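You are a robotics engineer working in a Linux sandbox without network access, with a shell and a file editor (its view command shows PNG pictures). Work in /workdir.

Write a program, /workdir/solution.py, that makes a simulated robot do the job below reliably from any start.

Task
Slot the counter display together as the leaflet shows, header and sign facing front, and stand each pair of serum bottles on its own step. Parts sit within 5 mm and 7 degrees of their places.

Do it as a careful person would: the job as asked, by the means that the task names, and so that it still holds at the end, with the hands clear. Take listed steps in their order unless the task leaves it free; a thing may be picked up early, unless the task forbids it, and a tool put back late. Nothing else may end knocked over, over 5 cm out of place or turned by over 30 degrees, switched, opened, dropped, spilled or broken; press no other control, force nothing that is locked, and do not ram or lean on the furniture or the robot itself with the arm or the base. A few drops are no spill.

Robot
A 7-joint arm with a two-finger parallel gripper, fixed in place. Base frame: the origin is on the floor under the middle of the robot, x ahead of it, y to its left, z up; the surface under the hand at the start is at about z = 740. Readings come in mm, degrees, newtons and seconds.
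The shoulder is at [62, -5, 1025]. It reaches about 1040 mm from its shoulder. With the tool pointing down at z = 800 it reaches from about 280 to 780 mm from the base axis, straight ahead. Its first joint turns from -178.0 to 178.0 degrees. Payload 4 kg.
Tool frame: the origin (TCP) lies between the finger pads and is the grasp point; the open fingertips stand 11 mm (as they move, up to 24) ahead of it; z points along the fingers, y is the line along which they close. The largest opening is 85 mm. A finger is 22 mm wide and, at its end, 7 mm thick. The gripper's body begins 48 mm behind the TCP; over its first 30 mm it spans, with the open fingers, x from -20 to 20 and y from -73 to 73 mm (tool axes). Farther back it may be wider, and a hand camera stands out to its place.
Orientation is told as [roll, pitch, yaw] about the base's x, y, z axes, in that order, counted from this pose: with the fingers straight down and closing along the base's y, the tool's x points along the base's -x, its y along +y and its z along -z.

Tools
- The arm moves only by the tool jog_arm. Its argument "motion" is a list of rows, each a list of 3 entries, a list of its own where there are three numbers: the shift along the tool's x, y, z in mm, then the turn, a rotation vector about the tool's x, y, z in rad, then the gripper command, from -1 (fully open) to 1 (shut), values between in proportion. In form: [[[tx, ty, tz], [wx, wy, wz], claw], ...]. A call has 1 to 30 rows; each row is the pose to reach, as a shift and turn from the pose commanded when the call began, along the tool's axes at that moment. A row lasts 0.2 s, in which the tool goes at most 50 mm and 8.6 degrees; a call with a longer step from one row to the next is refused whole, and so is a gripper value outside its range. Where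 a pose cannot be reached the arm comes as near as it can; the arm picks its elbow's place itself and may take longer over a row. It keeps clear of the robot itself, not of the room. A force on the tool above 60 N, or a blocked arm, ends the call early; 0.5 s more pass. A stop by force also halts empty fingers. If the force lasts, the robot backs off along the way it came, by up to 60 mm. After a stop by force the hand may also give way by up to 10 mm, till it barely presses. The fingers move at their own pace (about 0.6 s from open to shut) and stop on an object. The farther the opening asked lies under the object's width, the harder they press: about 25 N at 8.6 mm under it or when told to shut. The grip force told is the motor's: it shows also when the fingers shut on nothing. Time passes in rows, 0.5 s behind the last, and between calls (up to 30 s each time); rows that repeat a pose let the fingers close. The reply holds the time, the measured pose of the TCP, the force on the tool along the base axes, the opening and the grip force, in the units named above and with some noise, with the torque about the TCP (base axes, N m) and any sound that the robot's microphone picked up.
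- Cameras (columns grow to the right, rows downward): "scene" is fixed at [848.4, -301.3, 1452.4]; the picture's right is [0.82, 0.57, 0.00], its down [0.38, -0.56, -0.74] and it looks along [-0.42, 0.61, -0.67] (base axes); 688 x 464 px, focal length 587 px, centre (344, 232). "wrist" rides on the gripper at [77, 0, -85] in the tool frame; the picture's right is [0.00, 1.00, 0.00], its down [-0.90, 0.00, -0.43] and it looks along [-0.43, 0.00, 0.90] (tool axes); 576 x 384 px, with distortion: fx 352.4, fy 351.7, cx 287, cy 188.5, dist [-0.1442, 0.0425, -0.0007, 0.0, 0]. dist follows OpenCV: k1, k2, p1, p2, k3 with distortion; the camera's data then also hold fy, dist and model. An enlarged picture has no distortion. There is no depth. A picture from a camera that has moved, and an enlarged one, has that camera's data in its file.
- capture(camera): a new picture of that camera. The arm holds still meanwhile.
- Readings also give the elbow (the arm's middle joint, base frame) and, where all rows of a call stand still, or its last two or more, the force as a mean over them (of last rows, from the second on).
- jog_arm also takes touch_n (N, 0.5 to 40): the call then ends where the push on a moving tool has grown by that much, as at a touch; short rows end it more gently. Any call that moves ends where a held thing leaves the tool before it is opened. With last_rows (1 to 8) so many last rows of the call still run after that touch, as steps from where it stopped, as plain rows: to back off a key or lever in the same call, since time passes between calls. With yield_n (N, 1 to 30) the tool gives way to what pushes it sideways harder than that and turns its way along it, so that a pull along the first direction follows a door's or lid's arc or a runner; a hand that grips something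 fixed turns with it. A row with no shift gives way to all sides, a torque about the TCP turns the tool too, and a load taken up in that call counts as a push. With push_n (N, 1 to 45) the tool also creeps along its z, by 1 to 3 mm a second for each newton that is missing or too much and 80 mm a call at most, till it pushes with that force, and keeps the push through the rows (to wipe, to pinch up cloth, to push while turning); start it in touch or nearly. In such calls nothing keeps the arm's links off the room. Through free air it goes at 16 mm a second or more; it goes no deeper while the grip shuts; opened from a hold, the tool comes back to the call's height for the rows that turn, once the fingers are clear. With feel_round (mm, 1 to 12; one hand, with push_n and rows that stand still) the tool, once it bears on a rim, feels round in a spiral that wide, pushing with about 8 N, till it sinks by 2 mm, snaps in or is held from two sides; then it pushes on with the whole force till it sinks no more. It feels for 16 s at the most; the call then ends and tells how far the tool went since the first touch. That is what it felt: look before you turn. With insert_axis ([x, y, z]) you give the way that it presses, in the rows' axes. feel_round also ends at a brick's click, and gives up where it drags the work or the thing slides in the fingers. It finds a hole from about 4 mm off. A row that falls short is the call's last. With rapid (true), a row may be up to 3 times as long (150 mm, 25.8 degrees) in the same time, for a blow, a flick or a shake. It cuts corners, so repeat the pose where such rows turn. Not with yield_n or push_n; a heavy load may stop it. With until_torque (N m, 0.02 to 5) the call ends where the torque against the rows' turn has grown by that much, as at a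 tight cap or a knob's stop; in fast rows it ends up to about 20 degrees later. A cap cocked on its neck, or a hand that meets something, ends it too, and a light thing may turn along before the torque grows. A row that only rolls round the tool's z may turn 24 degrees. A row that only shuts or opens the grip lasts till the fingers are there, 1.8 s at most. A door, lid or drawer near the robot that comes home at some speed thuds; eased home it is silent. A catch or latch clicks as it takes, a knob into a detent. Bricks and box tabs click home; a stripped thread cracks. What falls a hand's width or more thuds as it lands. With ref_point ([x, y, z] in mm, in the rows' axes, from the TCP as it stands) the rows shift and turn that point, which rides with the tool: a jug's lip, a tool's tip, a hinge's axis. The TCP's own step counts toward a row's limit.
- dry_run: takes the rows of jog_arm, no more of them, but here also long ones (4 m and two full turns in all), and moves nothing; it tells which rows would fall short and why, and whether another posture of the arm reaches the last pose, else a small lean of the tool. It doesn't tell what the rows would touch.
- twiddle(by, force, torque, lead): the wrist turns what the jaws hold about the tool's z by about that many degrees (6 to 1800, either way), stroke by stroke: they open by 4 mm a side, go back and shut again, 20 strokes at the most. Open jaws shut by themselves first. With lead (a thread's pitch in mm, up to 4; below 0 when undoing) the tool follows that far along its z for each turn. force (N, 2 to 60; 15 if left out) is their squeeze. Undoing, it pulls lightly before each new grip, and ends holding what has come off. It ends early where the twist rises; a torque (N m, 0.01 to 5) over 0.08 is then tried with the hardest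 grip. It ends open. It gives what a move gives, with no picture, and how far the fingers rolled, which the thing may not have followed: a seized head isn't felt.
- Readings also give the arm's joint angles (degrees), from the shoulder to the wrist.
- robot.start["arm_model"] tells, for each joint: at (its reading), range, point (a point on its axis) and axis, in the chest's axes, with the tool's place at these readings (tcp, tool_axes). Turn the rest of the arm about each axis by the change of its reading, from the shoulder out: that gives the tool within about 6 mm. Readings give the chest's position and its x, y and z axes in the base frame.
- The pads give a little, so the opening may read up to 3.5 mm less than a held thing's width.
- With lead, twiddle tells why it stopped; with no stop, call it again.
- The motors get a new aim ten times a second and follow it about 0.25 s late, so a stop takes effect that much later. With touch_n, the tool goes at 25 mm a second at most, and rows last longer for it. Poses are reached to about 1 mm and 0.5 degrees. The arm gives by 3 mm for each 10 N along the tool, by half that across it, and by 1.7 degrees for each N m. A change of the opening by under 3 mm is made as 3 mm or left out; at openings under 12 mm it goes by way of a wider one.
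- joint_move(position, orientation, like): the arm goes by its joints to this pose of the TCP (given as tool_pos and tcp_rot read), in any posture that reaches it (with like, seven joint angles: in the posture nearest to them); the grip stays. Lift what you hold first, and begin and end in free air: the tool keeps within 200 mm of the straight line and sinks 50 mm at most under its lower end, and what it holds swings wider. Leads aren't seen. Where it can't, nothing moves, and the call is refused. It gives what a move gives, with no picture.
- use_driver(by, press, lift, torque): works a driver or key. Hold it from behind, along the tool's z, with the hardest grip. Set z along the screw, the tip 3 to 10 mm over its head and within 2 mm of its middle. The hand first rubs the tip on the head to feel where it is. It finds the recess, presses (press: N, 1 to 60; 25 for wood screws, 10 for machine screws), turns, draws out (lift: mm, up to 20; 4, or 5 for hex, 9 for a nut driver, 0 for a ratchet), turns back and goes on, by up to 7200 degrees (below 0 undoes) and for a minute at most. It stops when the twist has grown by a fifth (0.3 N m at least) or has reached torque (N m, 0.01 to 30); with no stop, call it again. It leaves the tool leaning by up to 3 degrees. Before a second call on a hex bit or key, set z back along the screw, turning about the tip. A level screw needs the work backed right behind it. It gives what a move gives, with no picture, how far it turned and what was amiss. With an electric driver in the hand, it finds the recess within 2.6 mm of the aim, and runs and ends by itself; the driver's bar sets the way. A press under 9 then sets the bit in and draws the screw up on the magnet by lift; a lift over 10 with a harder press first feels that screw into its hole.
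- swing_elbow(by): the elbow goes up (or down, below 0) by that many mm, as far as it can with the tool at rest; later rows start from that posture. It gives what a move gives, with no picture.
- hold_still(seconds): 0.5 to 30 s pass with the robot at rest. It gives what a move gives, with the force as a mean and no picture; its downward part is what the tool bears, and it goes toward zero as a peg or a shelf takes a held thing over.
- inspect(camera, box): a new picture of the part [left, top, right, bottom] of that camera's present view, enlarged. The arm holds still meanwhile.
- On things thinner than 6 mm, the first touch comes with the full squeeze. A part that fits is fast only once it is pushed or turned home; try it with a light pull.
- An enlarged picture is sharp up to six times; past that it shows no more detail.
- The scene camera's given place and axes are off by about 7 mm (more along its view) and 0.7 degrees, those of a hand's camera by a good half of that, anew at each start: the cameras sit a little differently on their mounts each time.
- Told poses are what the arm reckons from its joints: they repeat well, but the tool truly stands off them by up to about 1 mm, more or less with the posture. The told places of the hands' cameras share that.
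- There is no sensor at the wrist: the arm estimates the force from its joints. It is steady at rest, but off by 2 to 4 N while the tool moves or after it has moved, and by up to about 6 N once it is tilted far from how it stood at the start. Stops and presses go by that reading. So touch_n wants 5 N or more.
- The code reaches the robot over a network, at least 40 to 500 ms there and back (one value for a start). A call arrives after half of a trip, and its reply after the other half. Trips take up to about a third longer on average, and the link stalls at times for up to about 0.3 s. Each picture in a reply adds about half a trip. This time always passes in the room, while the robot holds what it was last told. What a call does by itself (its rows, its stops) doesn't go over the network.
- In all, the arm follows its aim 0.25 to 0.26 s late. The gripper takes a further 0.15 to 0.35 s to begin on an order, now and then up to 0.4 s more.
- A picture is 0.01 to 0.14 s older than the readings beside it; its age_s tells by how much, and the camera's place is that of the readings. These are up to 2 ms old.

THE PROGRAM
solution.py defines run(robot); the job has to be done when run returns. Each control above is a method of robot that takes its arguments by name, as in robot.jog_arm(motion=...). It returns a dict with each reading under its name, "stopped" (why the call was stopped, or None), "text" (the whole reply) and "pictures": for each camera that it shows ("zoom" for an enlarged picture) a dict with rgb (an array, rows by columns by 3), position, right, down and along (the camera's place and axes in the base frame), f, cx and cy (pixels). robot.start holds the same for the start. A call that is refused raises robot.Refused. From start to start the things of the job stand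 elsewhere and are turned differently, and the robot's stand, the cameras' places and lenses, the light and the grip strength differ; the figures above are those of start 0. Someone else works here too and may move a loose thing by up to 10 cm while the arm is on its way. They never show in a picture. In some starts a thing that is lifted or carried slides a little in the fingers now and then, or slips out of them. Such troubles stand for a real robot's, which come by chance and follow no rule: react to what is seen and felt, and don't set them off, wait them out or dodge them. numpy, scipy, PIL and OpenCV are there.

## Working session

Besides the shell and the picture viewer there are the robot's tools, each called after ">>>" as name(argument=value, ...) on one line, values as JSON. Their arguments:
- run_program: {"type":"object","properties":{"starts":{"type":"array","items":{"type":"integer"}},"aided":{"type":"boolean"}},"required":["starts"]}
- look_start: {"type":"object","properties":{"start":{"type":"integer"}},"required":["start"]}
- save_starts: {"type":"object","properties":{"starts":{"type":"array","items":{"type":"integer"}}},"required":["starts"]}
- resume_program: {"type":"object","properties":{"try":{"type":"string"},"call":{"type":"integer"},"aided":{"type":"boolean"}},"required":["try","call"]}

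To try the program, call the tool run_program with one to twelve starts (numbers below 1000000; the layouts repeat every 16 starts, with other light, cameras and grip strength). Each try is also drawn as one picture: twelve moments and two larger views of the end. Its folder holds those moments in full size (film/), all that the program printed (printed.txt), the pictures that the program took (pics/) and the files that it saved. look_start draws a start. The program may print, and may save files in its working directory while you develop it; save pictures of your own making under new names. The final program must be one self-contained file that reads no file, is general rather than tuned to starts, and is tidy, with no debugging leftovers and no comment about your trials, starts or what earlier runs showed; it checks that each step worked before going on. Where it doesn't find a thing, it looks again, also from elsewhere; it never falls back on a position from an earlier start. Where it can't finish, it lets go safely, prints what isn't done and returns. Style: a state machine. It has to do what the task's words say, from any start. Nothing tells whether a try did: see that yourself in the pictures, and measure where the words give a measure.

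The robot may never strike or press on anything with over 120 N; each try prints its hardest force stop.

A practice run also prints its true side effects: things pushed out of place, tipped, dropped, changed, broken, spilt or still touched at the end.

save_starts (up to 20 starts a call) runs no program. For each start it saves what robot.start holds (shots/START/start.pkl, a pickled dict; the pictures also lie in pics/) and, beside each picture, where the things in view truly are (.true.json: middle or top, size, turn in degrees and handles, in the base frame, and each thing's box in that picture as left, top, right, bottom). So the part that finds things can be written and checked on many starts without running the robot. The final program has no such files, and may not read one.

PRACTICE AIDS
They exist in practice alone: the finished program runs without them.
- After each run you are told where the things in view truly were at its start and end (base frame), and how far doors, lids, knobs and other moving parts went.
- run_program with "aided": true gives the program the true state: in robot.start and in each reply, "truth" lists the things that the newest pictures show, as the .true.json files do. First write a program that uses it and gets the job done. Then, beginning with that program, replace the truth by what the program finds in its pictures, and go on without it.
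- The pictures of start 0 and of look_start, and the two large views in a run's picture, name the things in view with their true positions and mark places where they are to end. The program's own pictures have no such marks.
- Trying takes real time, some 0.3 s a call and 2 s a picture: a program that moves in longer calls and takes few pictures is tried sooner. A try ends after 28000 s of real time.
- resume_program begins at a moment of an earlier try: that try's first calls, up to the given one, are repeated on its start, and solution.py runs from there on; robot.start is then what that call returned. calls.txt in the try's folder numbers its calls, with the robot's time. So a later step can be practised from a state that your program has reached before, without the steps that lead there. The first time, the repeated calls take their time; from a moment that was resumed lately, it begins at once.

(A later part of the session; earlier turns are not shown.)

```bash
cd /workdir; cat src/a_geometry.py src/c_arm.py
```

```text
"""Slots a card counter display together and stands six serum bottles on its steps.

Every part is found by fitting its model to the camera pictures. A state machine
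takes the parts in the leaflet's order: find, pick, carry, insert, check.
Lengths are in mm, angles in degrees, poses are 4 x 4 matrices in the base frame.
"""
from collections import Counter
from copy import copy
from dataclasses import dataclass, replace
from enum import Enum, auto
from functools import cached_property, lru_cache
from itertools import product

import cv2
import numpy as np
from scipy.ndimage import gaussian_filter
from scipy.spatial import KDTree
from scipy.spatial.transform import Rotation

# ------------------------------------------------------------------ poses

X, Y, Z = np.eye(3)
inv = np.linalg.inv
norm = np.linalg.norm


def unit(v):
    return v / np.maximum(norm(v, axis=-1, keepdims=True), 1e-9)


def shift(*p):
    T = np.eye(4)
    T[:3, 3] = np.ravel(p)
    return T


def turn(axis, degrees=1.0):
    T = np.eye(4)
    T[:3, :3] = Rotation.from_rotvec(np.asarray(axis, float) * degrees, degrees=True).as_matrix()
    return T


def place(T):
    return T[:3, 3]


def rotvec(T):
    return Rotation.from_matrix(T[:3, :3]).as_rotvec(degrees=True)


def apply(T, points):
    return np.asarray(points, float) @ T[:3, :3].T + T[:3, 3]


def turned_about(point, axis, degrees=1.0):
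    return shift(point) @ turn(axis, degrees) @ shift(-np.asarray(point))


def twist(x):
    """The pose that shifts by x[:3] and turns by the rotation vector x[3:]."""
    return shift(x[:3]) @ turn(x[3:])


def offset(A, B):
    """The shift and turn that lead from pose A to pose B, along A's axes."""
    D = inv(A) @ B
    return np.r_[place(D), rotvec(D)]


def between(A, B, share):
    return A @ twist(offset(A, B) * share)


def heading(v):
    return np.degrees(np.arctan2(v[1], v[0]))


def angle(a, b):
    return np.degrees(np.arccos(np.clip(unit(a) @ unit(b), -1, 1)))


def wrap(degrees):
    return (degrees + 180) % 360 - 180


# ------------------------------------------------------------------ solids

class Solids:
    """A set of boxes, some with rounded upright edges, for sight lines and clearances."""

    def __init__(self, poses=(), halves=(), radii=()):
        self.poses = np.reshape(poses, (-1, 4, 4)).astype(float)
        self.halves = np.reshape(halves, (-1, 3)).astype(float)
        self.radii = np.ravel(radii).astype(float)

    @staticmethod
    def box(xs, ys, zs, radius=0.0):
        ends = np.array([xs, ys, zs], float)
        return Solids(shift(ends.mean(1)), np.ptp(ends, axis=1) / 2, radius)

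    @staticmethod
    def join(sets):
        sets = [Solids(), *sets]
        return Solids(np.concatenate([s.poses for s in sets]),
                      np.concatenate([s.halves for s in sets]),
                      np.concatenate([s.radii for s in sets]))

    def at(self, T):
        return Solids(T @ self.poses, self.halves, self.radii)

    def local(self, points):
        return (points[None] - self.poses[:, None, :3, 3]) @ self.poses[:, :3, :3]

    def only(self, keep):
        return Solids(self.poses[keep], self.halves[keep], self.radii[keep])

    def near(self, centre, radius):
        return self.only(self.distances(np.array([centre]))[:, 0] < radius)

    def distances(self, points):
        """Signed distance of each point (columns) from each solid (rows)."""
        q = np.abs(self.local(points)) - self.halves[:, None]
        radii = self.radii[:, None]
        across = q[..., :2] + radii[..., None]
        across = norm(np.maximum(across, 0), axis=-1) + np.minimum(across.max(-1), 0) - radii
        up = q[..., 2]
        outside = np.hypot(np.maximum(across, 0), np.maximum(up, 0))
        return outside + np.minimum(np.maximum(across, up), 0)

    def clearance(self, points):
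        """The least distance of the points from the solids, up to 50."""
        groups = np.resize(points, (len(points) // 20 + 1, 20, 3))
        rough = self.distances(groups[:, 10])
        close = rough - norm(groups - groups[:, 10:11], axis=-1).max(1) <= rough.min(initial=50.0)
        return self.only(close.any(1)).distances(groups[close.any(0)].reshape(-1, 3)).min(initial=50.0)

    def hide(self, eye, points, grow=0.0):
        """Which of the points lie behind a solid, seen from the eye."""
        halves = (self.halves + grow - 0.3 * self.radii[:, None] * [1, 1, 0])[:, None]
        start = self.local(np.array([eye]))
        ray = self.local(points) - start
        ray[np.abs(ray) < 1e-9] = 1e-9
        a, b = (-halves - start) / ray, (halves - start) / ray
        enter, leave = np.minimum(a, b).max(-1), np.maximum(a, b).min(-1)
        return ((enter < leave) & (enter > 0) & (enter < 1)).any(0)

    def surface(self, spacing):
        """Points spread over the faces of the solids, with neighbours following each other."""
        points = []
        for T, half, radius in zip(self.poses, self.halves, self.radii):
            axes = [np.linspace(-h, h, int(np.ceil(2 * h / spacing)) + 1) for h in half]
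            grid = np.stack(np.meshgrid(*axes), -1).reshape(-1, 3)
            grid = grid[(np.abs(grid) > half - 1e-6).any(1)]
            if radius:
                grid[:, :2] *= radius / np.maximum(norm(grid[:, :2], axis=1, keepdims=True), radius)
            points.append(apply(T, grid))
        points = np.concatenate(points)
        return points[KDTree(points).indices]


# ------------------------------------------------------------------ shapes of the parts

KRAFT, CUT, TEAL, WHITE, RED, PINK, PURPLE, YELLOW = range(8)


class Shape:
    """A part's model: points along its edges, each with the face that it bounds, and solids."""

    def __init__(self, name, colour, solids, rests, twins=(np.eye(4),)):
        self.name, self.colour, self.back = name, colour, colour
        self.solids = Solids.join(solids)
        self.points = self.solids.surface(10)
        self.rests = rests                  # the turns in which it can lie on a level top
        self.twins = twins                  # the turns that leave it looking the same
        self.round = False
        self.lookalikes = []                # changes of pose that leave it looking nearly the same
        self.proof = 0.5                    # the share of its outline that has to show
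        self.band = 5.0                     # how far inside its outline its colours are looked for
        self.normal = self.outline = self.thickness = None      # of a plate
        self.rows = []

    def edge(self, a, b, left, right, both=True, spacing=4.0):
        """An edge from a to b between two faces, each given as (normal, colour)."""
        a, b = np.asarray(a, float), np.asarray(b, float)
        length = norm(b - a)
        count = max(1, round(length / spacing))
        along = (b - a) / length
        faces = [(left, right, along), (right, left, -along)]
        for (normal, colour), (other, other_colour), way in faces[:1 + both]:
            for share in (np.arange(count) + 0.5) / count:
                self.rows.append([*(a + (b - a) * share), *way, *normal, *other,
                                  colour, other_colour, length / count])

    def plate(self, outline, u, v, half, front, back, rim):
        """An outline (anticlockwise in u, v) drawn out to both sides of its plane."""
        n = np.cross(u, v)
        corners = np.array(outline, float) @ np.array([u, v])
        self.normal, self.outline, self.thickness = n, corners, 2 * half
        ends = np.roll(corners, -1, 0)
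        normals = np.cross(unit(ends - corners), n)
        rims = np.broadcast_to(rim, len(corners))
        for i, (a, b) in enumerate(zip(corners, ends)):
            facet = (normals[i], rims[i])
            self.edge(a + n * half, b + n * half, (n, front), facet)
            self.edge(b - n * half, a - n * half, (-n, back), facet)
            self.edge(a + n * half, a - n * half, facet, (normals[i - 1], rims[i - 1]))

    def lathe(self, profile, colours, sectors=24):
        """A body turned about z from a profile of (radius, z), bottom to top."""
        profile = np.array(profile, float)
        steps = unit(np.diff(profile, axis=0))

        def ray(k):
            return turn(Z, 360 * k / sectors)[:3, 0]

        def point(i, k):
            return ray(k) * profile[i, 0] + Z * profile[i, 1]

        def face(i, k):
            return ray(k + 0.5) * steps[i, 1] - Z * steps[i, 0], colours[i]

        for k in range(sectors):
            for i in range(1, len(steps)):
                self.edge(point(i, k), point(i, k + 1), face(i, k), face(i - 1, k))
                if i < len(steps) - 1:
                    self.edge(point(i + 1, k), point(i, k), face(i, k), face(i, k - 1))

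    def headings(self, rest):
        """The range of yaws over which the part looks different when it rests in this way."""
        return 360 // len(self.twins) if abs(rest[2, 2]) > 0.9 else 360

    @cached_property
    def edges(self):
        return Edges(np.array(self.rows))

    @cached_property
    def sparse_edges(self):
        """An even sample of the edges of the printed and painted faces."""
        table = self.edges.table[self.edges.colour != CUT]
        count = min(len(table), 400 if self.round else 120)
        share = table[:, 14].sum() / count
        table = table[np.searchsorted(np.cumsum(table[:, 14]), (np.arange(count) + 0.5) * share)]
        table[:, 14] = share
        return Edges(table)


class Edges:
    """Columns of a shape's table of edge points."""

    def __init__(self, table):
        self.table = table
        self.point, self.along = table[:, 0:3], table[:, 3:6]
        self.normal, self.other = table[:, 6:9], table[:, 9:12]
        self.colour, self.other_colour = table[:, 12].astype(int), table[:, 13].astype(int)
        self.length = table[:, 14]
        self.flat = (self.normal * self.other).sum(1) < 0.9

    def showing(self, eyes):
        """Which points show as an outline or a change of colour; eyes are in the part's frame."""
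        grazing = 0.1 * norm(eyes, axis=-1, keepdims=True)

        def facing(normal):
            return eyes @ normal.T > (normal * self.point).sum(1) + grazing * self.flat
        return facing(self.normal) & (~facing(self.other) | (self.colour != self.other_colour))


UPRIGHT = np.eye(4)
HALF_TURN = turn(Z, 180)
SIDE_X, SIDE_Y, SIDE_SLOT_FLOOR = 70.0, 9.3, -7.0       # in the plinth's frame
SIGN_Y, SIGN_SLOT_FLOOR = -97.8, -1.0
TREADS = [(-61.7, -21.0), (-8.7, 9.0), (44.3, 39.0)]    # y and z in a side's frame
FORK_Y, FORK_FLOOR, FORK_TOP = 79.0, 49.0, 76.0
RECESS_X, RECESS_FLOOR = 32.0, 9.0                      # in a step's frame


def notches(bottom, depth):
    """The lower outline of a part that straddles both sides, from left to right."""
    notch = [(-6.7, 0), (-3.7, 4.5), (-3.7, depth), (3.7, depth), (3.7, 4.5), (6.7, 0)]
    return [(x + dx, bottom + dz) for x in (-SIDE_X, SIDE_X) for dx, dz in notch]


def make_plinth():
    shape = Shape("plinth", KRAFT, [Solids.box((-100, 100), (-111, 111), (-13, 13))], [UPRIGHT])
    shape.plate([(-100, -111), (100, -111), (100, 111), (-100, 111)], X, Y, 13,
                KRAFT, KRAFT, [TEAL, KRAFT, KRAFT, KRAFT])
    slots = [((x, SIDE_Y, 13), Y, 93, 6.7, 3.7, 4.0) for x in (-SIDE_X, SIDE_X)]
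    for middle, axis, reach, mouth, throat, depth in slots + [((0, SIGN_Y, 13), X, 41, 4.6, 2.6, 3.0)]:
        for along in (axis, -axis):
            out = np.cross(Z, along)
            bevel = (unit(Z * (mouth - throat) - out * depth), KRAFT)
            rim, lip = middle + out * mouth, middle + out * throat - Z * depth
            end = middle + along * reach
            shape.edge(rim - along * reach, rim + along * reach, (Z, KRAFT), bevel, False)
            shape.edge(lip - along * reach, lip + along * reach, bevel, (-out, CUT), False)
            shape.edge(end + out * throat, end - out * throat, (Z, KRAFT), (-along, CUT), False, 2)
    return shape


def make_side():
    outline = [(-92, -76), (92, -76), (92, 72), (89, 76), (86, 76), (83, 72), (83, FORK_FLOOR),
               (75, FORK_FLOOR), (75, 72), (72.3, 76), (69.5, 76), (67, 72)]
    solids = [Solids.box((-3, 3), (67, 92), (-76, FORK_FLOOR)),
              Solids.box((-3, 3), (67, 75), (FORK_FLOOR, FORK_TOP)),
              Solids.box((-3, 3), (83, 92), (FORK_FLOOR, FORK_TOP))]
    for y, z in reversed(TREADS):
        lip = y - 30.3
        outline += [(lip + 53, z), (lip + 7.5, z), (lip + 7.5, z + 6), (lip + 4.8, z + 10),
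                    (lip + 2.6, z + 10), (lip, z + 6)]
        solids += [Solids.box((-3, 3), (lip, lip + 53), (-76, z)),
                   Solids.box((-3, 3), (lip + 0.7, lip + 6.8), (z, z + 9))]
    shape = Shape("side", TEAL, solids, [UPRIGHT, turn(Y, 90), turn(Y, -90)])
    shape.plate(outline, Y, Z, 3, TEAL, TEAL, CUT)
    return shape


def make_step():
    solids = [Solids.box((-92, 92), (-22, 22), (3, 15))]
    solids += [Solids.box(xs, ys, (-15, 3)) for xs in ((-92, -74), (-66, 66), (74, 92))
               for ys in ((-22, -17), (17, 22))]
    shape = Shape("step", WHITE, solids, [UPRIGHT, turn(X, 90), turn(X, 180), turn(Y, 90)], (UPRIGHT, HALF_TURN))
    shape.proof = 0.7
    shape.lookalikes = [shift(way * 2 * RECESS_X, 0, 0) for way in (1, -1)]
    wall = [(-92, -15), *notches(-15, 18), (92, -15)]
    for T in shape.twins:
        x, y = T[:3, 0], T[:3, 1]
        foot = apply(T, [(u, -22, v) for u, v in wall])
        for a, b in zip(foot, foot[1:]):
            cut = np.cross(unit(b - a), -y), CUT
            shape.edge(a, b, (-y, WHITE), cut, False)
            shape.edge(b + y * 5, a + y * 5, (y, WHITE), cut, False)
        shape.edge(*apply(T, [(-92, -22, 15), (92, -22, 15)]), (Z, WHITE), (-y, WHITE))
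        for half, top, order in ((22, 15, 1), (17, 3, -1)):
            end = apply(T, [(92, -half, -15), (92, -half, top), (92, half, top), (92, half, -15)])[::order]
            for a, b in zip(end, end[1:]):
                shape.edge(a, b, (np.cross(x, unit(b - a)), WHITE), (x, CUT), False)
        rays = [turn(Z, -a)[:3, 0] for a in np.linspace(0, 360, 33)]
        for a, b in zip(rays, rays[1:]):
            middle = x * RECESS_X + Z * 15
            shape.edge(middle + a * 14, middle + b * 14, (Z, WHITE), (-unit(a + b), CUT), False)
    return shape


def header_top(x):
    return 23.5 + 29 * np.sqrt(1 - (x / 98) ** 2)


def make_header():
    solids = [Solids.box((-x, x), (-3, 3), (low, header_top(x)))
              for x, low in ((98, -32.5), (88, 23), (66, 36), (35, 44))]
    solids += [Solids.box(xs, (-3, 3), (-52.5, -32.5)) for xs in ((-98, -74), (-66, 66), (74, 98))]
    shape = Shape("header", TEAL, solids, [UPRIGHT, turn(X, 90), turn(X, -90)])
    shape.back = KRAFT
    arc = [(x, header_top(x)) for x in 98 * np.cos(np.linspace(0, np.pi, 25))]
    shape.plate([(-98, -52.5), *notches(-52.5, 20), (98, -52.5), *arc], X, Z, 3, KRAFT, KRAFT, CUT)
    label = np.array([(-92, -3, -26.5), (92, -3, -26.5), (92, -3, 25.5), (-92, -3, 25.5)])
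    for a, b in zip(label, np.roll(label, -1, 0)):
        shape.edge(a, b, (-Y, TEAL), (-Y, KRAFT))
    return shape


def make_sign():
    shape = Shape("sign", RED, [Solids.box((-40, 40), (-2, 2), (-21, 21))],
                  [UPRIGHT, turn(X, 90), turn(X, -90)])
    shape.back, shape.band, shape.proof = WHITE, 3.0, 0.42
    shape.plate([(-40, -21), (40, -21), (40, 21), (-40, 21)], X, Z, 2, RED, WHITE, WHITE)
    return shape


def make_rack(half, gap):
    """Two rails along x that hold a plate upright."""
    rails = [(gap / 2, gap / 2 + 7.7), (-gap / 2 - 7.7, -gap / 2)]
    shape = Shape("rack", KRAFT, [Solids.box((-half, half), ys, (-6, 6)) for ys in rails], [UPRIGHT])
    for near, far in rails:
        shape.plate([(-half, near), (half, near), (half, far), (-half, far)], X, Y, 6, KRAFT, KRAFT, KRAFT)
    return shape


def make_bottle(name, colour):
    solids = [Solids.box((-13, 13), (-13, 13), (-34, 14), 13),
              Solids.box((-9, 9), (-9, 9), (14, 34), 9)]
    spins = [turn(Z, spin) for spin in range(0, 360, 15)]
    shape = Shape(name + " bottle", colour, solids, [UPRIGHT, turn(Y, 90)], spins)
    shape.round, shape.proof = True, 0.33
    profile = [(0, -34), (11, -34), (13, -31.5), (13, -21), (13, -5), (13, 11), (12, 14),
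               (9.1, 16), (9.1, 33.3), (8.4, 34), (0, 34)]
    shape.lathe(profile, [colour] * 3 + [WHITE] + [colour] * 6)
    return shape


PLINTH, SIDE, STEP, HEADER, SIGN = make_plinth(), make_side(), make_step(), make_header(), make_sign()
BOTTLES = [make_bottle("pink", PINK), make_bottle("yellow", YELLOW), make_bottle("purple", PURPLE)]
RACKS = {SIDE: make_rack(60, 6.6), HEADER: make_rack(45, 6.6), SIGN: make_rack(25, 4.6)}


# ------------------------------------------------------------------ the hand

def tip_reach(opening):
    """How far the fingertips stand ahead of the TCP at an opening."""
    return np.sqrt(57.15 ** 2 - (opening / 2 - 4.9) ** 2) - 32.0


def hand_solids(opening):
    """Fingers, linkage, body, wrist and camera in the tool frame."""
    inner, tip = opening / 2, tip_reach(opening)
    elbow = np.array([0, 62, -66 - opening * 0.2])
    knuckle = np.array([0, inner + 20, tip - 50])
    link = shift((elbow + knuckle) / 2) @ turn(X, heading((knuckle - elbow)[1:]) - 90)
    finger = Solids.join([
        Solids.box((-11, 11), (inner, inner + 7.5), (tip - 24, tip)),
        Solids.box((-11, 11), (inner, inner + 13), (tip - 40, tip - 24)),
        Solids.box((-14, 14), (inner + 2, inner + 25), (tip - 57, tip - 40)),
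        Solids(link, (14, 7, norm(knuckle - elbow) / 2 + 5), 0)])
    return Solids.join([
        finger, finger.at(HALF_TURN),
        Solids.box((-20, 20), (-inner - 14, inner + 14), (-78, -48)),
        Solids.box((-20, 20), (-52, 52), (-110, -78)),
        Solids.box((-39, 39), (-39, 39), (-140, -78), 39),
        Solids.box((-46, 46), (-46, 46), (-310, -140), 46),
        Solids.box((38, 106), (-20, 20), (-125, -75)),
        Solids.box((40, 88), (-48, 48), (-190, -145))])
from b_vision import *


# ------------------------------------------------------------------ the arm

DOWN = np.diag([-1.0, 1.0, -1.0, 1.0])      # the tool's axes at a reading of [0, 0, 0]
ROW_SHIFT, ROW_TURN = 40.0, 7.5             # the longest rows in free air


class Arm:
    """Moves the tool through poses and keeps the latest readings."""

    def __init__(self, robot):
        self.robot, self.reading = robot, robot.start
        self.claw = -1.0
        model = robot.start["arm_model"]
        joints = np.array(model["point"], float)
        self.shoulder = np.r_[joints[0, :2], joints[1, 2]] + robot.start["chest position"]
        self.upper, self.fore = norm(joints[3] - joints[1]), norm(joints[5] - joints[3])
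        self.hand_length = norm(model["tcp"] - joints[5])
        self.span = self.upper + self.fore - 7
        self.ranges = np.array(model["range"], float)

    @property
    def pose(self):
        T = shift(self.reading["tool_pos"])
        T[:3, :3] = Rotation.from_euler("xyz", self.reading["tcp_rot"], degrees=True).as_matrix()
        return T @ DOWN

    @property
    def width(self):
        return float(self.reading["width"])

    @property
    def solids(self):
        """The hand, the forearm and the upper arm as they stand."""
        elbow = np.array(self.reading["elbow"], float)
        links = [hand_solids(self.width).at(self.pose)]
        for end in (self.shoulder, self.wrist(self.pose)):
            axis = np.cross(Z, end - elbow)
            link = shift((elbow + end) / 2) @ turn(unit(axis), angle(Z, end - elbow))
            links.append(Solids(link, (55, 55, norm(end - elbow) / 2 + 40), 55))
        return Solids.join(links)

    @property
    def strained(self):
        """Whether a joint stands at an end of its range."""
        return np.abs(self.ranges.T - self.reading["joint angles"]).min() < 3

    def wrist(self, T):
        return place(T) - T[:3, 2] * self.hand_length

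    def stretch(self, T):
        return norm(self.wrist(T) - self.shoulder)

    def outward(self, point):
        return unit((point - self.shoulder) * [1, 1, 0])

    def forearm(self, wrist):
        """The way from the elbow to the wrist, with the elbow up."""
        distance = np.clip(norm(wrist - self.shoulder), 0.3 * self.span, self.span)
        cosine = (distance ** 2 + self.fore ** 2 - self.upper ** 2) / (2 * distance * self.fore)
        ray = unit(wrist - self.shoulder)
        return ray * cosine + unit(ray * ray[2] - Z) * np.sqrt(1 - cosine ** 2)

    def unrolled(self, point, fingers):
        """The tool's pose at a point with its fingers along a way, when the wrist is bent but not wound."""
        forearm = self.forearm(point - fingers * self.hand_length)
        over = unit(Z - forearm * forearm[2])
        x = over - (forearm + fingers) * (fingers @ over) / (1 + forearm @ fingers)
        T = shift(point)
        T[:3, :3] = np.array([x, np.cross(fingers, x), fingers]).T
        return T

    def roll(self, T):
        """How far the hand is wound, from -180 to 180; it can't pass from one end to the other."""
        return heading(T[:3, 0] @ self.unrolled(place(T), T[:3, 2])[:3, :3])

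    def at_ease(self, T):
        """Whether the elbow and the wrist keep well within their ranges at a pose."""
        forearm, fingers, roll = self.forearm(self.wrist(T)), T[:3, 2], self.roll(T)
        under = unit(forearm * forearm[2] - Z)
        bend, sideways = angle(forearm, fingers), heading([fingers @ under, fingers @ np.cross(forearm, under)])
        if bend > 20 and abs(sideways) < 100:
            free = bend < 113 and abs(roll) < 170 and abs(roll - sideways) < 158
        else:
            free = bend < 45 and abs(roll) < 100
        return free and 0.38 * self.span < self.stretch(T) <= self.span + 1

    def lean(self, T, pivot=None, axis=None, slack=0.0):
        """Leans a pose about an axis till it is within reach; returns it and the angle."""
        if self.stretch(T) <= self.span - slack:
            return T, 0.0
        pivot = place(T) if pivot is None else pivot
        toward = np.cross(self.outward(place(T)), Z)
        axis = toward if axis is None else axis * (1 if axis @ toward > 0 else -1)
        angles = np.arange(0, 70, 0.25)
        turns = Rotation.from_rotvec(angles[:, None] * axis, degrees=True)
        within = norm(turns.apply(self.wrist(T) - pivot) + pivot - self.shoulder, axis=1) <= self.span - slack
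        if not within.any():
            return T, np.inf
        return turned_about(pivot, axis, angles[within.argmax()]) @ T, angles[within.argmax()]

    def sweep(self, start, end, corners, midway):
        """Poses by way of three corners that turn from start to end without winding the wrist up.

        midway is the share of the turn that is done at the middle corner.
        """
        knots = np.array([place(start), *corners, place(end)])
        shares = np.array([0, 0, midway, 1, 1])
        rolls = self.roll(start), self.roll(end)
        turning = max(abs(rolls[1] - rolls[0]) / 7, angle(start[:3, 2], end[:3, 2]) / 5)
        counts = np.maximum(norm(np.diff(knots, axis=0), axis=1) / 15, np.diff(shares) * turning)
        marks = np.r_[0, np.cumsum(counts + 1e-6)]
        poses = []
        for mark in np.linspace(0, marks[-1], int(marks[-1]) + 2)[1:-1]:
            share = np.interp(mark, marks, shares)
            point = np.array([np.interp(mark, marks, knot) for knot in knots.T])
            fingers = unit(start[:3, 2] * (1 - share) + end[:3, 2] * share - Z * 1e-3)
            T = self.unrolled(point, fingers) @ turn(Z, np.interp(share, (0, 1), rolls))
            poses.append(self.lean(T, slack=min(mark, marks[-1] - mark, 6))[0])
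        return poses + [end]

    def follow(self, poses, speed=1.0, rest=0, **options):
        """Moves through the poses, each at a share of the full speed; False if the arm was stopped."""
        poses = [self.pose, *poses]
        changes = np.array([offset(a, b) for a, b in zip(poses, poses[1:])])
        spans = np.maximum(norm(changes[:, :3], axis=1) / ROW_SHIFT, norm(changes[:, 3:], axis=1) / ROW_TURN)
        clock = np.r_[0, np.cumsum(spans / speed + 1e-6)]
        rows = []
        for moment in np.linspace(0, clock[-1], int(clock[-1]) + 2)[1:]:
            k = min(np.searchsorted(clock, moment), len(changes)) - 1
            rows.append(poses[k] @ twist(changes[k] * (moment - clock[k]) / (clock[k + 1] - clock[k])))
        rows += rows[-1:] * rest
        for first in range(0, len(rows), 30):
            steps = [offset(self.pose, T) for T in rows[first:first + 30]]
            motion = [[s[:3].tolist(), np.radians(s[3:]).tolist(), self.claw] for s in steps]
            self.reading = self.robot.jog_arm(motion=motion, **options)
            miss = offset(self.pose, rows[first:first + 30][-1])
            if self.reading["stopped"] or norm(miss[:3]) > 9 or norm(miss[3:]) > 4:
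                return False
        return True

    def unwind(self, T):
        """Goes through free air to a pose, in the elbow-up posture that the plans count on."""
        like = [heading(self.outward(self.wrist(T))), 20, 0, 85, 0, 75, -self.roll(T)]
        angles = Rotation.from_matrix((T @ DOWN)[:3, :3]).as_euler("xyz", degrees=True)
        self.reading = self.robot.joint_move(position=place(T).tolist(), orientation=angles.tolist(),
                                             like=[float(joint) for joint in like])

    def raise_elbow(self):
        wrist = self.wrist(self.pose)
        if self.reading["elbow"][2] < (wrist - self.forearm(wrist) * self.fore)[2] - 30:
            self.reading = self.robot.swing_elbow(by=200)

    def settle(self, T):
        """Takes up what a move fell short of its end."""
        for _ in range(3):
            miss = offset(self.pose, T)
            if norm(miss[:3]) < 0.25 and norm(miss[3:]) < 0.15 or not self.follow([T], 0.3):
                break

    def grip(self, opening):
        self.claw = float(np.clip(1 - opening / 42.5, -1, 1))
        self.follow([self.pose], rest=3)


class Eyes:
    """Takes pictures with both cameras."""

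    def __init__(self, arm):
        self.arm = arm
        self.cameras = {"scene": Camera(), "wrist": Camera(on_hand=True)}
        self.first = {name: self.view(arm.reading["pictures"][name], name) for name in self.cameras}
        for view in self.first.values():
            view.camera.balance(view.brightest(), BRIGHTEST_RGB)
        self.mount = inv(arm.pose) @ self.first["wrist"].told

    def view(self, picture, camera):
        return View(picture, self.cameras[camera], self.arm.solids)

    def look(self, camera):
        return self.view(self.arm.robot.capture(camera=camera)["pictures"][camera], camera)

    def zoom(self, points):
        """An enlarged picture from the scene camera round these points."""
        whole = self.first["scene"]
        size = np.array([whole.width, whole.height])
        at = whole.project(points)
        half = size / 2 * np.clip(((np.ptp(at, axis=0) + 16) / size).max(), 1 / 6, 0.9)
        middle = np.clip((at.min(0) + at.max(0)) / 2, half, size - half)
        box = [int(round(edge)) for edge in (*(middle - half), *(middle + half))]
        return self.view(self.arm.robot.inspect(camera="scene", box=box)["pictures"]["zoom"], "scene")

    def facing(self, point, attitude, distance):
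        """The tool's pose, turned like attitude, from which its camera looks at a point."""
        T = attitude.copy()
        sight = (T @ self.mount @ turn(X, 8))[:3, 2]
        T[:3, 3] = point - sight * distance - T[:3, :3] @ place(self.mount)
        return T
```

```bash
cd /workdir; cat src/d_bench.py
```

```text
from c_arm import *


# ------------------------------------------------------------------ where things are

BOARD_LEVEL = 748.0
BOARD = (-380, 380), (-200, 120)        # round the plinth's middle
LOOSELY = 12, 10                        # how far off a part may be that is still in its seat
STOCK = {STEP: 3, SIDE: 2, HEADER: 1, SIGN: 1, **{bottle: 2 for bottle in BOTTLES}}


@dataclass(eq=False)
class Spot:
    """A pose in which a part can rest, and how it goes in or comes out there."""
    shape: Shape
    pose: np.ndarray
    depth: float        # the lift that frees the part
    mouth: float        # the height over the part's middle about which it may lean
    lean: float         # the most that it may lean meanwhile
    name: str = ""      # of a seat in the display
    on: tuple = ()      # the seats of the parts that carry it
    base: Body = None   # the rack or plinth in whose slot it lies

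    @property
    def risk(self):
        """The cost of setting a part down here: a plate that stands free may topple."""
        return 2.0 if self.shape in RACKS and self.base is None else 0.0

    def wedges_at(self, lean):
        """How far over its seat the header binds in its forks when it leans that much."""
        if self.shape is not HEADER or not self.on:
            return 0.0
        return max(self.depth - 4 - 2 / np.tan(np.radians(lean + 0.1)), 0)


def make_seats():
    """The parts' places in the plinth's frame, in the leaflet's order."""
    side_z = SIDE_SLOT_FLOOR + 76
    sides = tuple(Spot(SIDE, shift(x, SIDE_Y, side_z), 20, -58, 2, name + " side")
                  for x, name in ((SIDE_X, "right"), (-SIDE_X, "left")))
    steps = [Spot(STEP, shift(0, SIDE_Y + y, side_z + z - 3), 40, 3, 12, name + " step", sides)
             for (y, z), name in zip(TREADS, ("front", "middle", "top"))]
    header = Spot(HEADER, shift(0, SIDE_Y + FORK_Y, side_z + FORK_FLOOR + 32.5), 27, -9, 20, "header", sides)
    bottles = [Spot(bottle, step.pose @ shift(x, 0, RECESS_FLOOR + 34), 6, -31, 2, f"{name} {bottle.name}", (step,))
               for step, bottle in zip(steps[::-1], BOTTLES[::-1])
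               for x, name in ((-RECESS_X, "left"), (RECESS_X, "right"))]
    sign = Spot(SIGN, shift(0, SIGN_Y, SIGN_SLOT_FLOOR + 21), 14, -9, 2, "sign")
    return [*sides, *steps, header, *bottles, sign]


SEATS = make_seats()
# The turns in which a plate can stand in a slot that runs along x.
STANDS = {SIDE: [turn(Z, 90), turn(Z, 90) @ turn(X, -90)],
          HEADER: [turn(Y, spin) for spin in (0, 90, -90)],
          SIGN: [turn(Y, spin) for spin in (0, 90, -90, 180)]}
PLINTH_SLOTS = {SIDE: [shift(x, SIDE_Y, SIDE_SLOT_FLOOR) @ turn(Z, 90) for x in (-SIDE_X, SIDE_X)],
                SIGN: [shift(0, SIGN_Y, SIGN_SLOT_FLOOR)]}


def standing(shape, foot, attitude):
    """The pose in which a part, turned to an attitude, has its lowest edge or face at a foot."""
    points = apply(attitude, shape.points)
    lowest = points[points[:, 2] < points[:, 2].min() + 0.5]
    middle = (lowest.min(0) + lowest.max(0)) / 2
    return foot @ shift(-middle[0], -middle[1], -points[:, 2].min()) @ attitude


def nearest_twin(shape, pose, like):
    return max((pose @ twin for twin in shape.twins), key=lambda T: (T[:3, :3] * like[:3, :3]).sum())


def misfit(shape, pose, wanted):
    """The shift (along wanted's axes) and the angle between two poses of a part."""
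    turned = norm(offset(wanted, nearest_twin(shape, pose, wanted))[3:])
    return offset(wanted, pose)[:3], angle(pose[:3, 2], wanted[:3, 2]) if shape.round else turned


def convincing(shape, fit, plainly=0.0):
    """Whether the pictures show the part where the fit has it."""
    return fit.seen > (25 if shape.round else 50) and fit.support > shape.proof + plainly * (1 - shape.proof)


def together(fits):
    seen = sum(fit.seen for fit in fits)
    return Fit(fits[0].pose, seen, sum(fit.seen * fit.support for fit in fits) / max(seen, 1))


def grid(frame, xs, ys, spacing):
    return apply(frame, np.mgrid[xs[0]:xs[1]:spacing, ys[0]:ys[1]:spacing, 0:1].reshape(3, -1).T)


def upside_down(sign, views, others):
    """Whether the pictures show the lettering in the half of the sign that was taken for the lower."""
    halves = [grid(sign.pose @ shift(0, -2, 0) @ turn(X, 90), (-20, 21), zs, 1.5) for zs in ((4, 13), (-13, -4))]
    reds = [], []
    for view in views:
        if angle(view.eye - place(sign.pose), -sign.pose[:3, 1]) < 70:
            for points, red in zip(halves, reds):
                at = view.project(points)
                shown = view.holds(at, 2) & ~Solids.join([view.hand, others]).hide(view.eye, points, 0.5)
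                red.extend(tint(view.rgb(at))[0][shown])
    return min(map(len, reds)) > 20 and np.mean(reds[0]) > np.mean(reds[1]) + 0.12


class Bench:
    """The plinth, the parts that have been found and the things that they stand on."""

    def __init__(self, plinth_pose):
        self.plinth = Body(PLINTH, plinth_pose)
        self.frame = plinth_pose @ shift(0, 0, -13)     # on the board, where the plinth first stood
        self.parts = []
        self.homes = []                                 # where parts stood at first
        self.racks = []
        self.traces = []                                # the Spots between which a part was last lost
        self.refusals = set()                           # slots' bases and the shapes that didn't go in there

    @property
    def level(self):
        return place(self.frame)[2]

    @property
    def bodies(self):
        return [self.plinth, *self.parts]

    def solids(self, but=()):
        return Solids.join(body.solids for body in self.bodies + self.racks if body not in but)

    def obstacles(self, but=()):
        """All that has to be kept off: the parts, the board, the table, the leaflet and what may stand beside."""
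        room = [Solids.box(*BOARD, (-8, 0)), Solids.box((-900, 900), (-260, 900), (-200, -8)),
                Solids.box((-360, 380), (0, 200), (0, 320)).at(shift(0, 135, 0) @ turn(X, -30)),
                Solids.box((-900, -560), (-240, 900), (-8, 130)), Solids.box((560, 900), (-240, 900), (-8, 130))]
        return Solids.join([self.solids(but), Solids.join(room).at(self.frame)])

    def note_homes(self):
        """Keeps the parts' first places as spots to set them down at, and the racks there."""
        self.homes = [Body(part.shape, part.pose) for part in self.parts]
        for part in self.parts:
            if part.shape in RACKS:
                along = np.cross(part.pose[:3, :3] @ part.shape.normal, Z)
                pose = shift(*place(part.pose)[:2], self.level + 6) @ turn(Z, heading(along))
                self.racks.append(Body(RACKS[part.shape], pose))

    def at_home(self, part):
        return any(norm(place(part.pose) - place(home.pose)) < 6 for home in self.homes)

    def missing(self):
        return [shape for shape, count in STOCK.items()
                for _ in range(count - sum(part.shape is shape for part in self.parts))]

    # -------------------------------------------------------------- seats and other spots

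    def seat_pose(self, seat):
        return self.plinth.pose @ seat.pose

    def occupant(self, seat, shifted=4.0, turned=5.5):
        """The part that sits properly in a seat, if any."""
        for part in self.parts:
            if part.shape is seat.shape:
                by, degrees = misfit(part.shape, part.pose, self.seat_pose(seat))
                if norm(by) < shifted and by[2] < 0.7 * shifted and degrees < turned:
                    return part
        return None

    def goal(self, seat):
        """A seat as a spot on the bench, following the parts that carry it."""
        pose = self.seat_pose(seat)
        mouth = apply(pose, Z * seat.mouth)
        drift = np.zeros(3)
        for below in seat.on:
            part, nominal = self.occupant(below, *LOOSELY), self.seat_pose(below)
            if part:
                drift += apply(nearest_twin(part.shape, part.pose, nominal) @ inv(nominal), mouth) - mouth
        return replace(seat, pose=shift(drift / max(len(seat.on), 1)) @ pose, base=self.plinth)

    def over_plinth(self, body):
        return (np.abs(apply(inv(self.plinth.pose), place(body.pose))[:2]) < (100, 111)).all()

    def mounted(self):
        """The plinth and the parts that stand on it."""
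        return [body for body in self.bodies if self.over_plinth(body)]

    def spot_of(self, body):
        """How a part comes out of where it rests."""
        shape, pose = body.shape, body.pose
        bottom = body.points[:, 2].min() - place(pose)[2]
        for seat in SEATS:
            by, degrees = misfit(shape, pose, self.seat_pose(seat))
            if seat.shape is shape and norm(by) < 25 and degrees < 25:
                return Spot(shape, pose, seat.depth, seat.mouth, seat.lean + 2)
        if shape in RACKS and abs(pose[2, :3] @ shape.normal) < 0.3:
            return Spot(shape, pose, 20 if self.over_plinth(body) else 13, bottom + 8, 9)
        return Spot(shape, pose, 3, bottom, 22 if shape is STEP and pose[2, 2] > 0.97 else 3)

    def unhooking(self, part):
        """The turns that bring a step level when it hangs aslant on another part by its upper notch."""
        tilt = angle(part.pose[:3, 2], Z)
        if part.shape is not STEP or not 7 < tilt < 70:
            return []
        notch = apply(part.pose, (SIDE_X * np.sign(part.pose[2, 0]), 0, -6))
        if self.solids([part]).clearance(notch[None]) > 3:
            return []
        axis = unit(np.cross(part.pose[:3, 2], Z))
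        return [turned_about(notch, axis, degrees) for degrees in np.linspace(0, tilt, 8)[1:]]

    def slots(self, shape):
        """The slots that take a plate: each as its base and a frame on its floor."""
        slots = [(rack, rack.pose @ shift(0, 0, -6)) for rack in self.racks
                 if rack.shape is not RACKS[SIGN] or shape is SIGN]
        slots += [(self.plinth, self.plinth.pose @ floor) for floor in PLINTH_SLOTS.get(shape, ())]
        return [(base, floor) for base, floor in slots if (base, shape) not in self.refusals]

    def clearings(self, part, attitude, near):
        """Up to two poses of a part, turned to an attitude, where the board has room for it."""
        taken = np.concatenate([body.points for body in self.bodies + self.racks if body is not part])
        pose = standing(part.shape, UPRIGHT, attitude)
        spots = grid(UPRIGHT, *BOARD, 15)
        prints = (spots[:, None] + apply(pose, part.shape.points[::len(part.shape.points) // 50]))[..., :2]
        room = KDTree(apply(inv(self.frame), taken)[:, :2]).query(prints, distance_upper_bound=60)[0].min(1)
        within = (np.abs(prints - np.mean(BOARD, 1)) < np.ptp(BOARD, axis=1) / 2).all((1, 2))
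        worth = np.minimum(room, 60) - 0.08 * norm(apply(self.frame, spots) - near, axis=1)
        poses, free = [], within & (room > 12)
        while free.any() and len(poses) < 2:
            best = spots[free][worth[free].argmax()]
            free &= norm(spots - best, axis=1) > 200
            poses.append(self.frame @ shift(best) @ pose)
        return poses

    def stages(self, part, near, anyhow):
        """Free spots to set a part down at; anyhow includes those in other attitudes."""
        shape = part.shape
        if shape in RACKS:
            places = [(base, standing(shape, floor @ flip, stand)) for base, floor in self.slots(shape)
                      for flip in (UPRIGHT, HALF_TURN) for stand in STANDS[shape][:None if anyhow else 1]]
        else:
            places = [(None, home.pose) for home in self.homes if home.shape is shape]
        if anyhow and shape is not SIGN:
            places += [(None, pose) for rest in STANDS.get(shape, [UPRIGHT]) + shape.rests[1:]
                       for yaw in range(0, shape.headings(rest), 45)
                       for pose in self.clearings(part, turn(Z, yaw) @ rest, near)]
        bodies = [(base, Body(shape, pose)) for base, pose in places]
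        return [replace(self.spot_of(body), lean=2, base=base) for base, body in bodies
                if self.solids([part, base]).clearance(body.points) > 5]

    # -------------------------------------------------------------- keeping track

    def follow_up(self, views, extra=(), reaches=(7, 4, *NEAR)):
        """Fits all that is known to new pictures and takes over what they bear out.

        extra holds the Plays of bodies that may have moved farther than the rest.
        Returns each body's Fit.
        """
        special = [play.bodies[0] for play in extra]
        mounted = self.mounted()
        bodies = self.bodies + [body for body in special if body not in self.bodies]
        plays = [Play(mounted, (6, 6, 1, 0.05, 0.05, 2)), *extra]
        for part in self.parts:
            if part not in special:
                give, tilt = 0.6 if part in mounted else 2.5, 0.8 if part.shape in RACKS else 0.2
                plays.append(Play([part], (give, give, 0.4, tilt, tilt, give / 2)))
        fixed = {view.camera: (1, 1, 1, 0.08, 0.08, 0.08) for view in views if not view.camera.on_hand}
        mounts = {camera: camera.correction for camera in fixed}
        fits = dict(zip(bodies, refine(bodies, views, plays, reaches, self.solids(bodies), fixed)))
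        for camera, mount in mounts.items():
            camera.correction = mount
        display = together([fits[body] for body in mounted])
        for body, fit in fits.items():
            riding = body in mounted and body not in special
            if convincing(PLINTH, display) if riding else convincing(body.shape, fit):
                body.pose = fit.pose
        return {**fits, self.plinth: display}

    def relocate(self, views):
        """Looks for the plinth round where it was and moves what stands on it along; True if found."""
        mounted, best = self.mounted(), None
        spots = grid(self.plinth.pose @ shift(0, 0, -13), (-130, 130), (-130, 130), 8)
        for seed in search(PLINTH, views, resting_poses(PLINTH, views, spots)):
            for facing in (UPRIGHT, HALF_TURN):
                move = seed.pose @ facing @ inv(self.plinth.pose)
                moved = [Body(body.shape, move @ body.pose) for body in mounted]
                fits = refine(moved, views, [Play(moved, RESTING)], FAR)
                if best is None or together(fits).merit > together(best).merit:
                    best = fits
        found = best is not None and convincing(PLINTH, together(best))
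        if found:
            adopt(mounted, best)
        return found

    def recount(self, views, plainly=0.0):
        """Checks every part against the pictures and looks for the missing; True if all are found.

        A missing part has to show by so much more plainly than one that is where it was.
        """
        if not convincing(PLINTH, self.follow_up(views)[self.plinth]):
            self.relocate(views)
        for shape in dict.fromkeys(self.missing()):
            self.find(shape, views, plainly)
        fits = self.follow_up(views, reaches=NEAR)
        gone = [part for part in self.parts if fits[part].seen > 150 and not convincing(part.shape, fits[part])]
        self.parts = [part for part in self.parts if part not in gone]
        for shape in dict.fromkeys(self.missing() if gone else ()):
            self.find(shape, views, plainly)
        for part in self.parts:
            if part.shape is SIGN and upside_down(part, views, self.solids([part])):
                part.pose = part.pose @ turn(Y, 180)
        return not self.missing()

    def find_upright(self, shape, views):
        """Looks for the parts of a shape that stand on the board."""
        spots = grid(self.frame, (-520, 520), (-260, 150), 5 if shape.round or shape is SIGN else 7)
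        poses = resting_poses(shape, views, spots)
        self.admit(shape, search(shape, views, poses, self.solids(), False, 14, STOCK[shape]), views, RESTING)

    def find(self, shape, views, plainly):
        """Looks for the missing parts of a shape, however they stand, lie or lean."""
        masked = [view.without(self.bodies + self.racks) for view in views]
        spacing = 5 if shape.round or shape is SIGN else 7
        spots = np.r_[grid(self.frame, (-520, 520), (-260, 200), spacing),
                      grid(self.plinth.pose @ shift(0, 0, 13), (-100, 100), (-111, 111), spacing)]
        space = apply(self.frame, np.moveaxis(np.mgrid[-520:520:8, -260:260:8, 0:230:8], 0, -1))
        guesses = [resting_poses(shape, masked, spots, rest) for rest in shape.rests]
        guesses += [loose_poses(shape, masked, space, 8, colour) for colour in {shape.colour, shape.back}]
        likely = [self.seat_pose(seat) for seat in SEATS if seat.shape is shape]
        likely += [spot.pose for spot in self.traces if spot.shape is shape]
        fits = [fit_one(shape, pose, views, (5,) * 6, self.solids(), FAR[1:]) for pose in likely]
        for poses in guesses:
            fits += search(shape, masked, poses, self.solids(), True, 5, self.missing().count(shape))
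        self.admit(shape, fits, views, (2,) * 6, plainly)

    def admit(self, shape, fits, views, freedom, plainly=0.0):
        """Takes up the best of these fits that show plainly and rest on something without cutting into it."""
        for fit in sorted(fits, key=lambda fit: -fit.merit):
            if shape in self.missing():
                fit = fit_one(shape, fit.pose, views, freedom, self.solids(), NEAR[1:])
                part = Body(shape, fit.pose)
                if (convincing(shape, fit, plainly) and fit.least > shape.proof / 2
                        and self.obstacles().clearance(part.points) < 6
                        and self.obstacles([self.plinth]).clearance(part.points) > (-9.5 if shape.round else -3.5)
                        and self.solids().clearance(part.solids.poses[:, :3, 3]) > 0):
                    self.parts.append(part)


def adopt(bodies, fits):
    for body, fit in zip(bodies, fits):
        body.pose = fit.pose


def balance_on_plinth(views, plinth_pose):
    """Takes a camera's colour cast from the plinth's bare top."""
    patch = grid(plinth_pose @ shift(0, 0, 13), (-55, 56), (-80, 100), 10)
    pixels = []
    for view in views:
        at = view.project(patch)
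        pixels.append(view.rgb(at)[view.holds(at, 2) & ~view.hand.hide(view.eye, patch, 5)] / view.camera.gains)
    if sum(map(len, pixels)) > 30:
        views[0].camera.balance(np.concatenate(pixels), PLINTH_RGB)


def find_plinth(view):
    """The plinth's rough pose from one picture, or None."""
    spots = grid(shift(0, 0, BOARD_LEVEL), (-400, 1000), (-1000, 1000), 10)
    fits = search(PLINTH, [view], resting_poses(PLINTH, [view], spots))
    fits = [fit_one(PLINTH, fit.pose, [view], (20, 20, 10, 1, 1, 20), reaches=FAR) for fit in fits]
    best = max(fits, key=lambda fit: fit.merit, default=None)
    return best.pose if best and best.seen > 450 and best.support > 0.5 else None


def take_stock(views, rough):
    """Corrects the wrist camera on the plinth and finds the parts; None if it isn't the plinth."""
    camera, mount = views[0].camera, (4, 4, 6, 0.5, 0.5, 0.5)
    camera.correction = np.eye(4)
    spots = grid(shift(*place(rough)[:2], BOARD_LEVEL), (-120, 120), (-120, 120), 8)
    trials = []
    for seed in search(PLINTH, views, resting_poses(PLINTH, views, spots)):
        for facing in (UPRIGHT, HALF_TURN):
            camera.correction = np.eye(4)
            body = Body(PLINTH, seed.pose @ facing)
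            plays = [Play([body], (20, 20, 3, 0, 0, 20))]
            trials.append((refine([body], views, plays, FAR, cameras={camera: mount})[0], camera.correction))
    fit, camera.correction = max(trials, key=lambda trial: trial[0].merit, default=(None, np.eye(4)))
    if fit is None or fit.support < 0.55:
        return None
    balance_on_plinth(views, fit.pose)
    bench = Bench(fit.pose)
    for shape in STOCK:
        bench.find_upright(shape, views)
    bodies = bench.bodies
    plays = [Play([body], (5, 5, 0.2, 0, 0, 5)) for body in bodies] + [Play(bodies, (0, 0, 3, 0, 0, 0))]
    adopt(bodies, refine(bodies, views, plays, NEAR, cameras={camera: mount}))
    bench.frame = bench.plinth.pose @ shift(0, 0, -13)
    bench.note_homes()
    return bench


def correct_scene_camera(bench, views):
    """Lines the scene camera up with the things whose poses the wrist camera has measured."""
    camera, racks = views[0].camera, bench.solids(bench.bodies)
    trials = []
    for tilt in [(0, 0), (0.7, 0.7), (0.7, -0.7), (-0.7, 0.7), (-0.7, -0.7)]:
        camera.correction = turn([*tilt, 0])
        fits = refine(bench.bodies, views, [], (20, 14, *FAR), racks, {camera: (7, 7, 10, 0.8, 0.8, 0.8)})
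        trials.append((sum(fit.merit for fit in fits), camera.correction))
    camera.correction = max(trials, key=lambda trial: trial[0])[1]
    balance_on_plinth(views, bench.plinth.pose)
```

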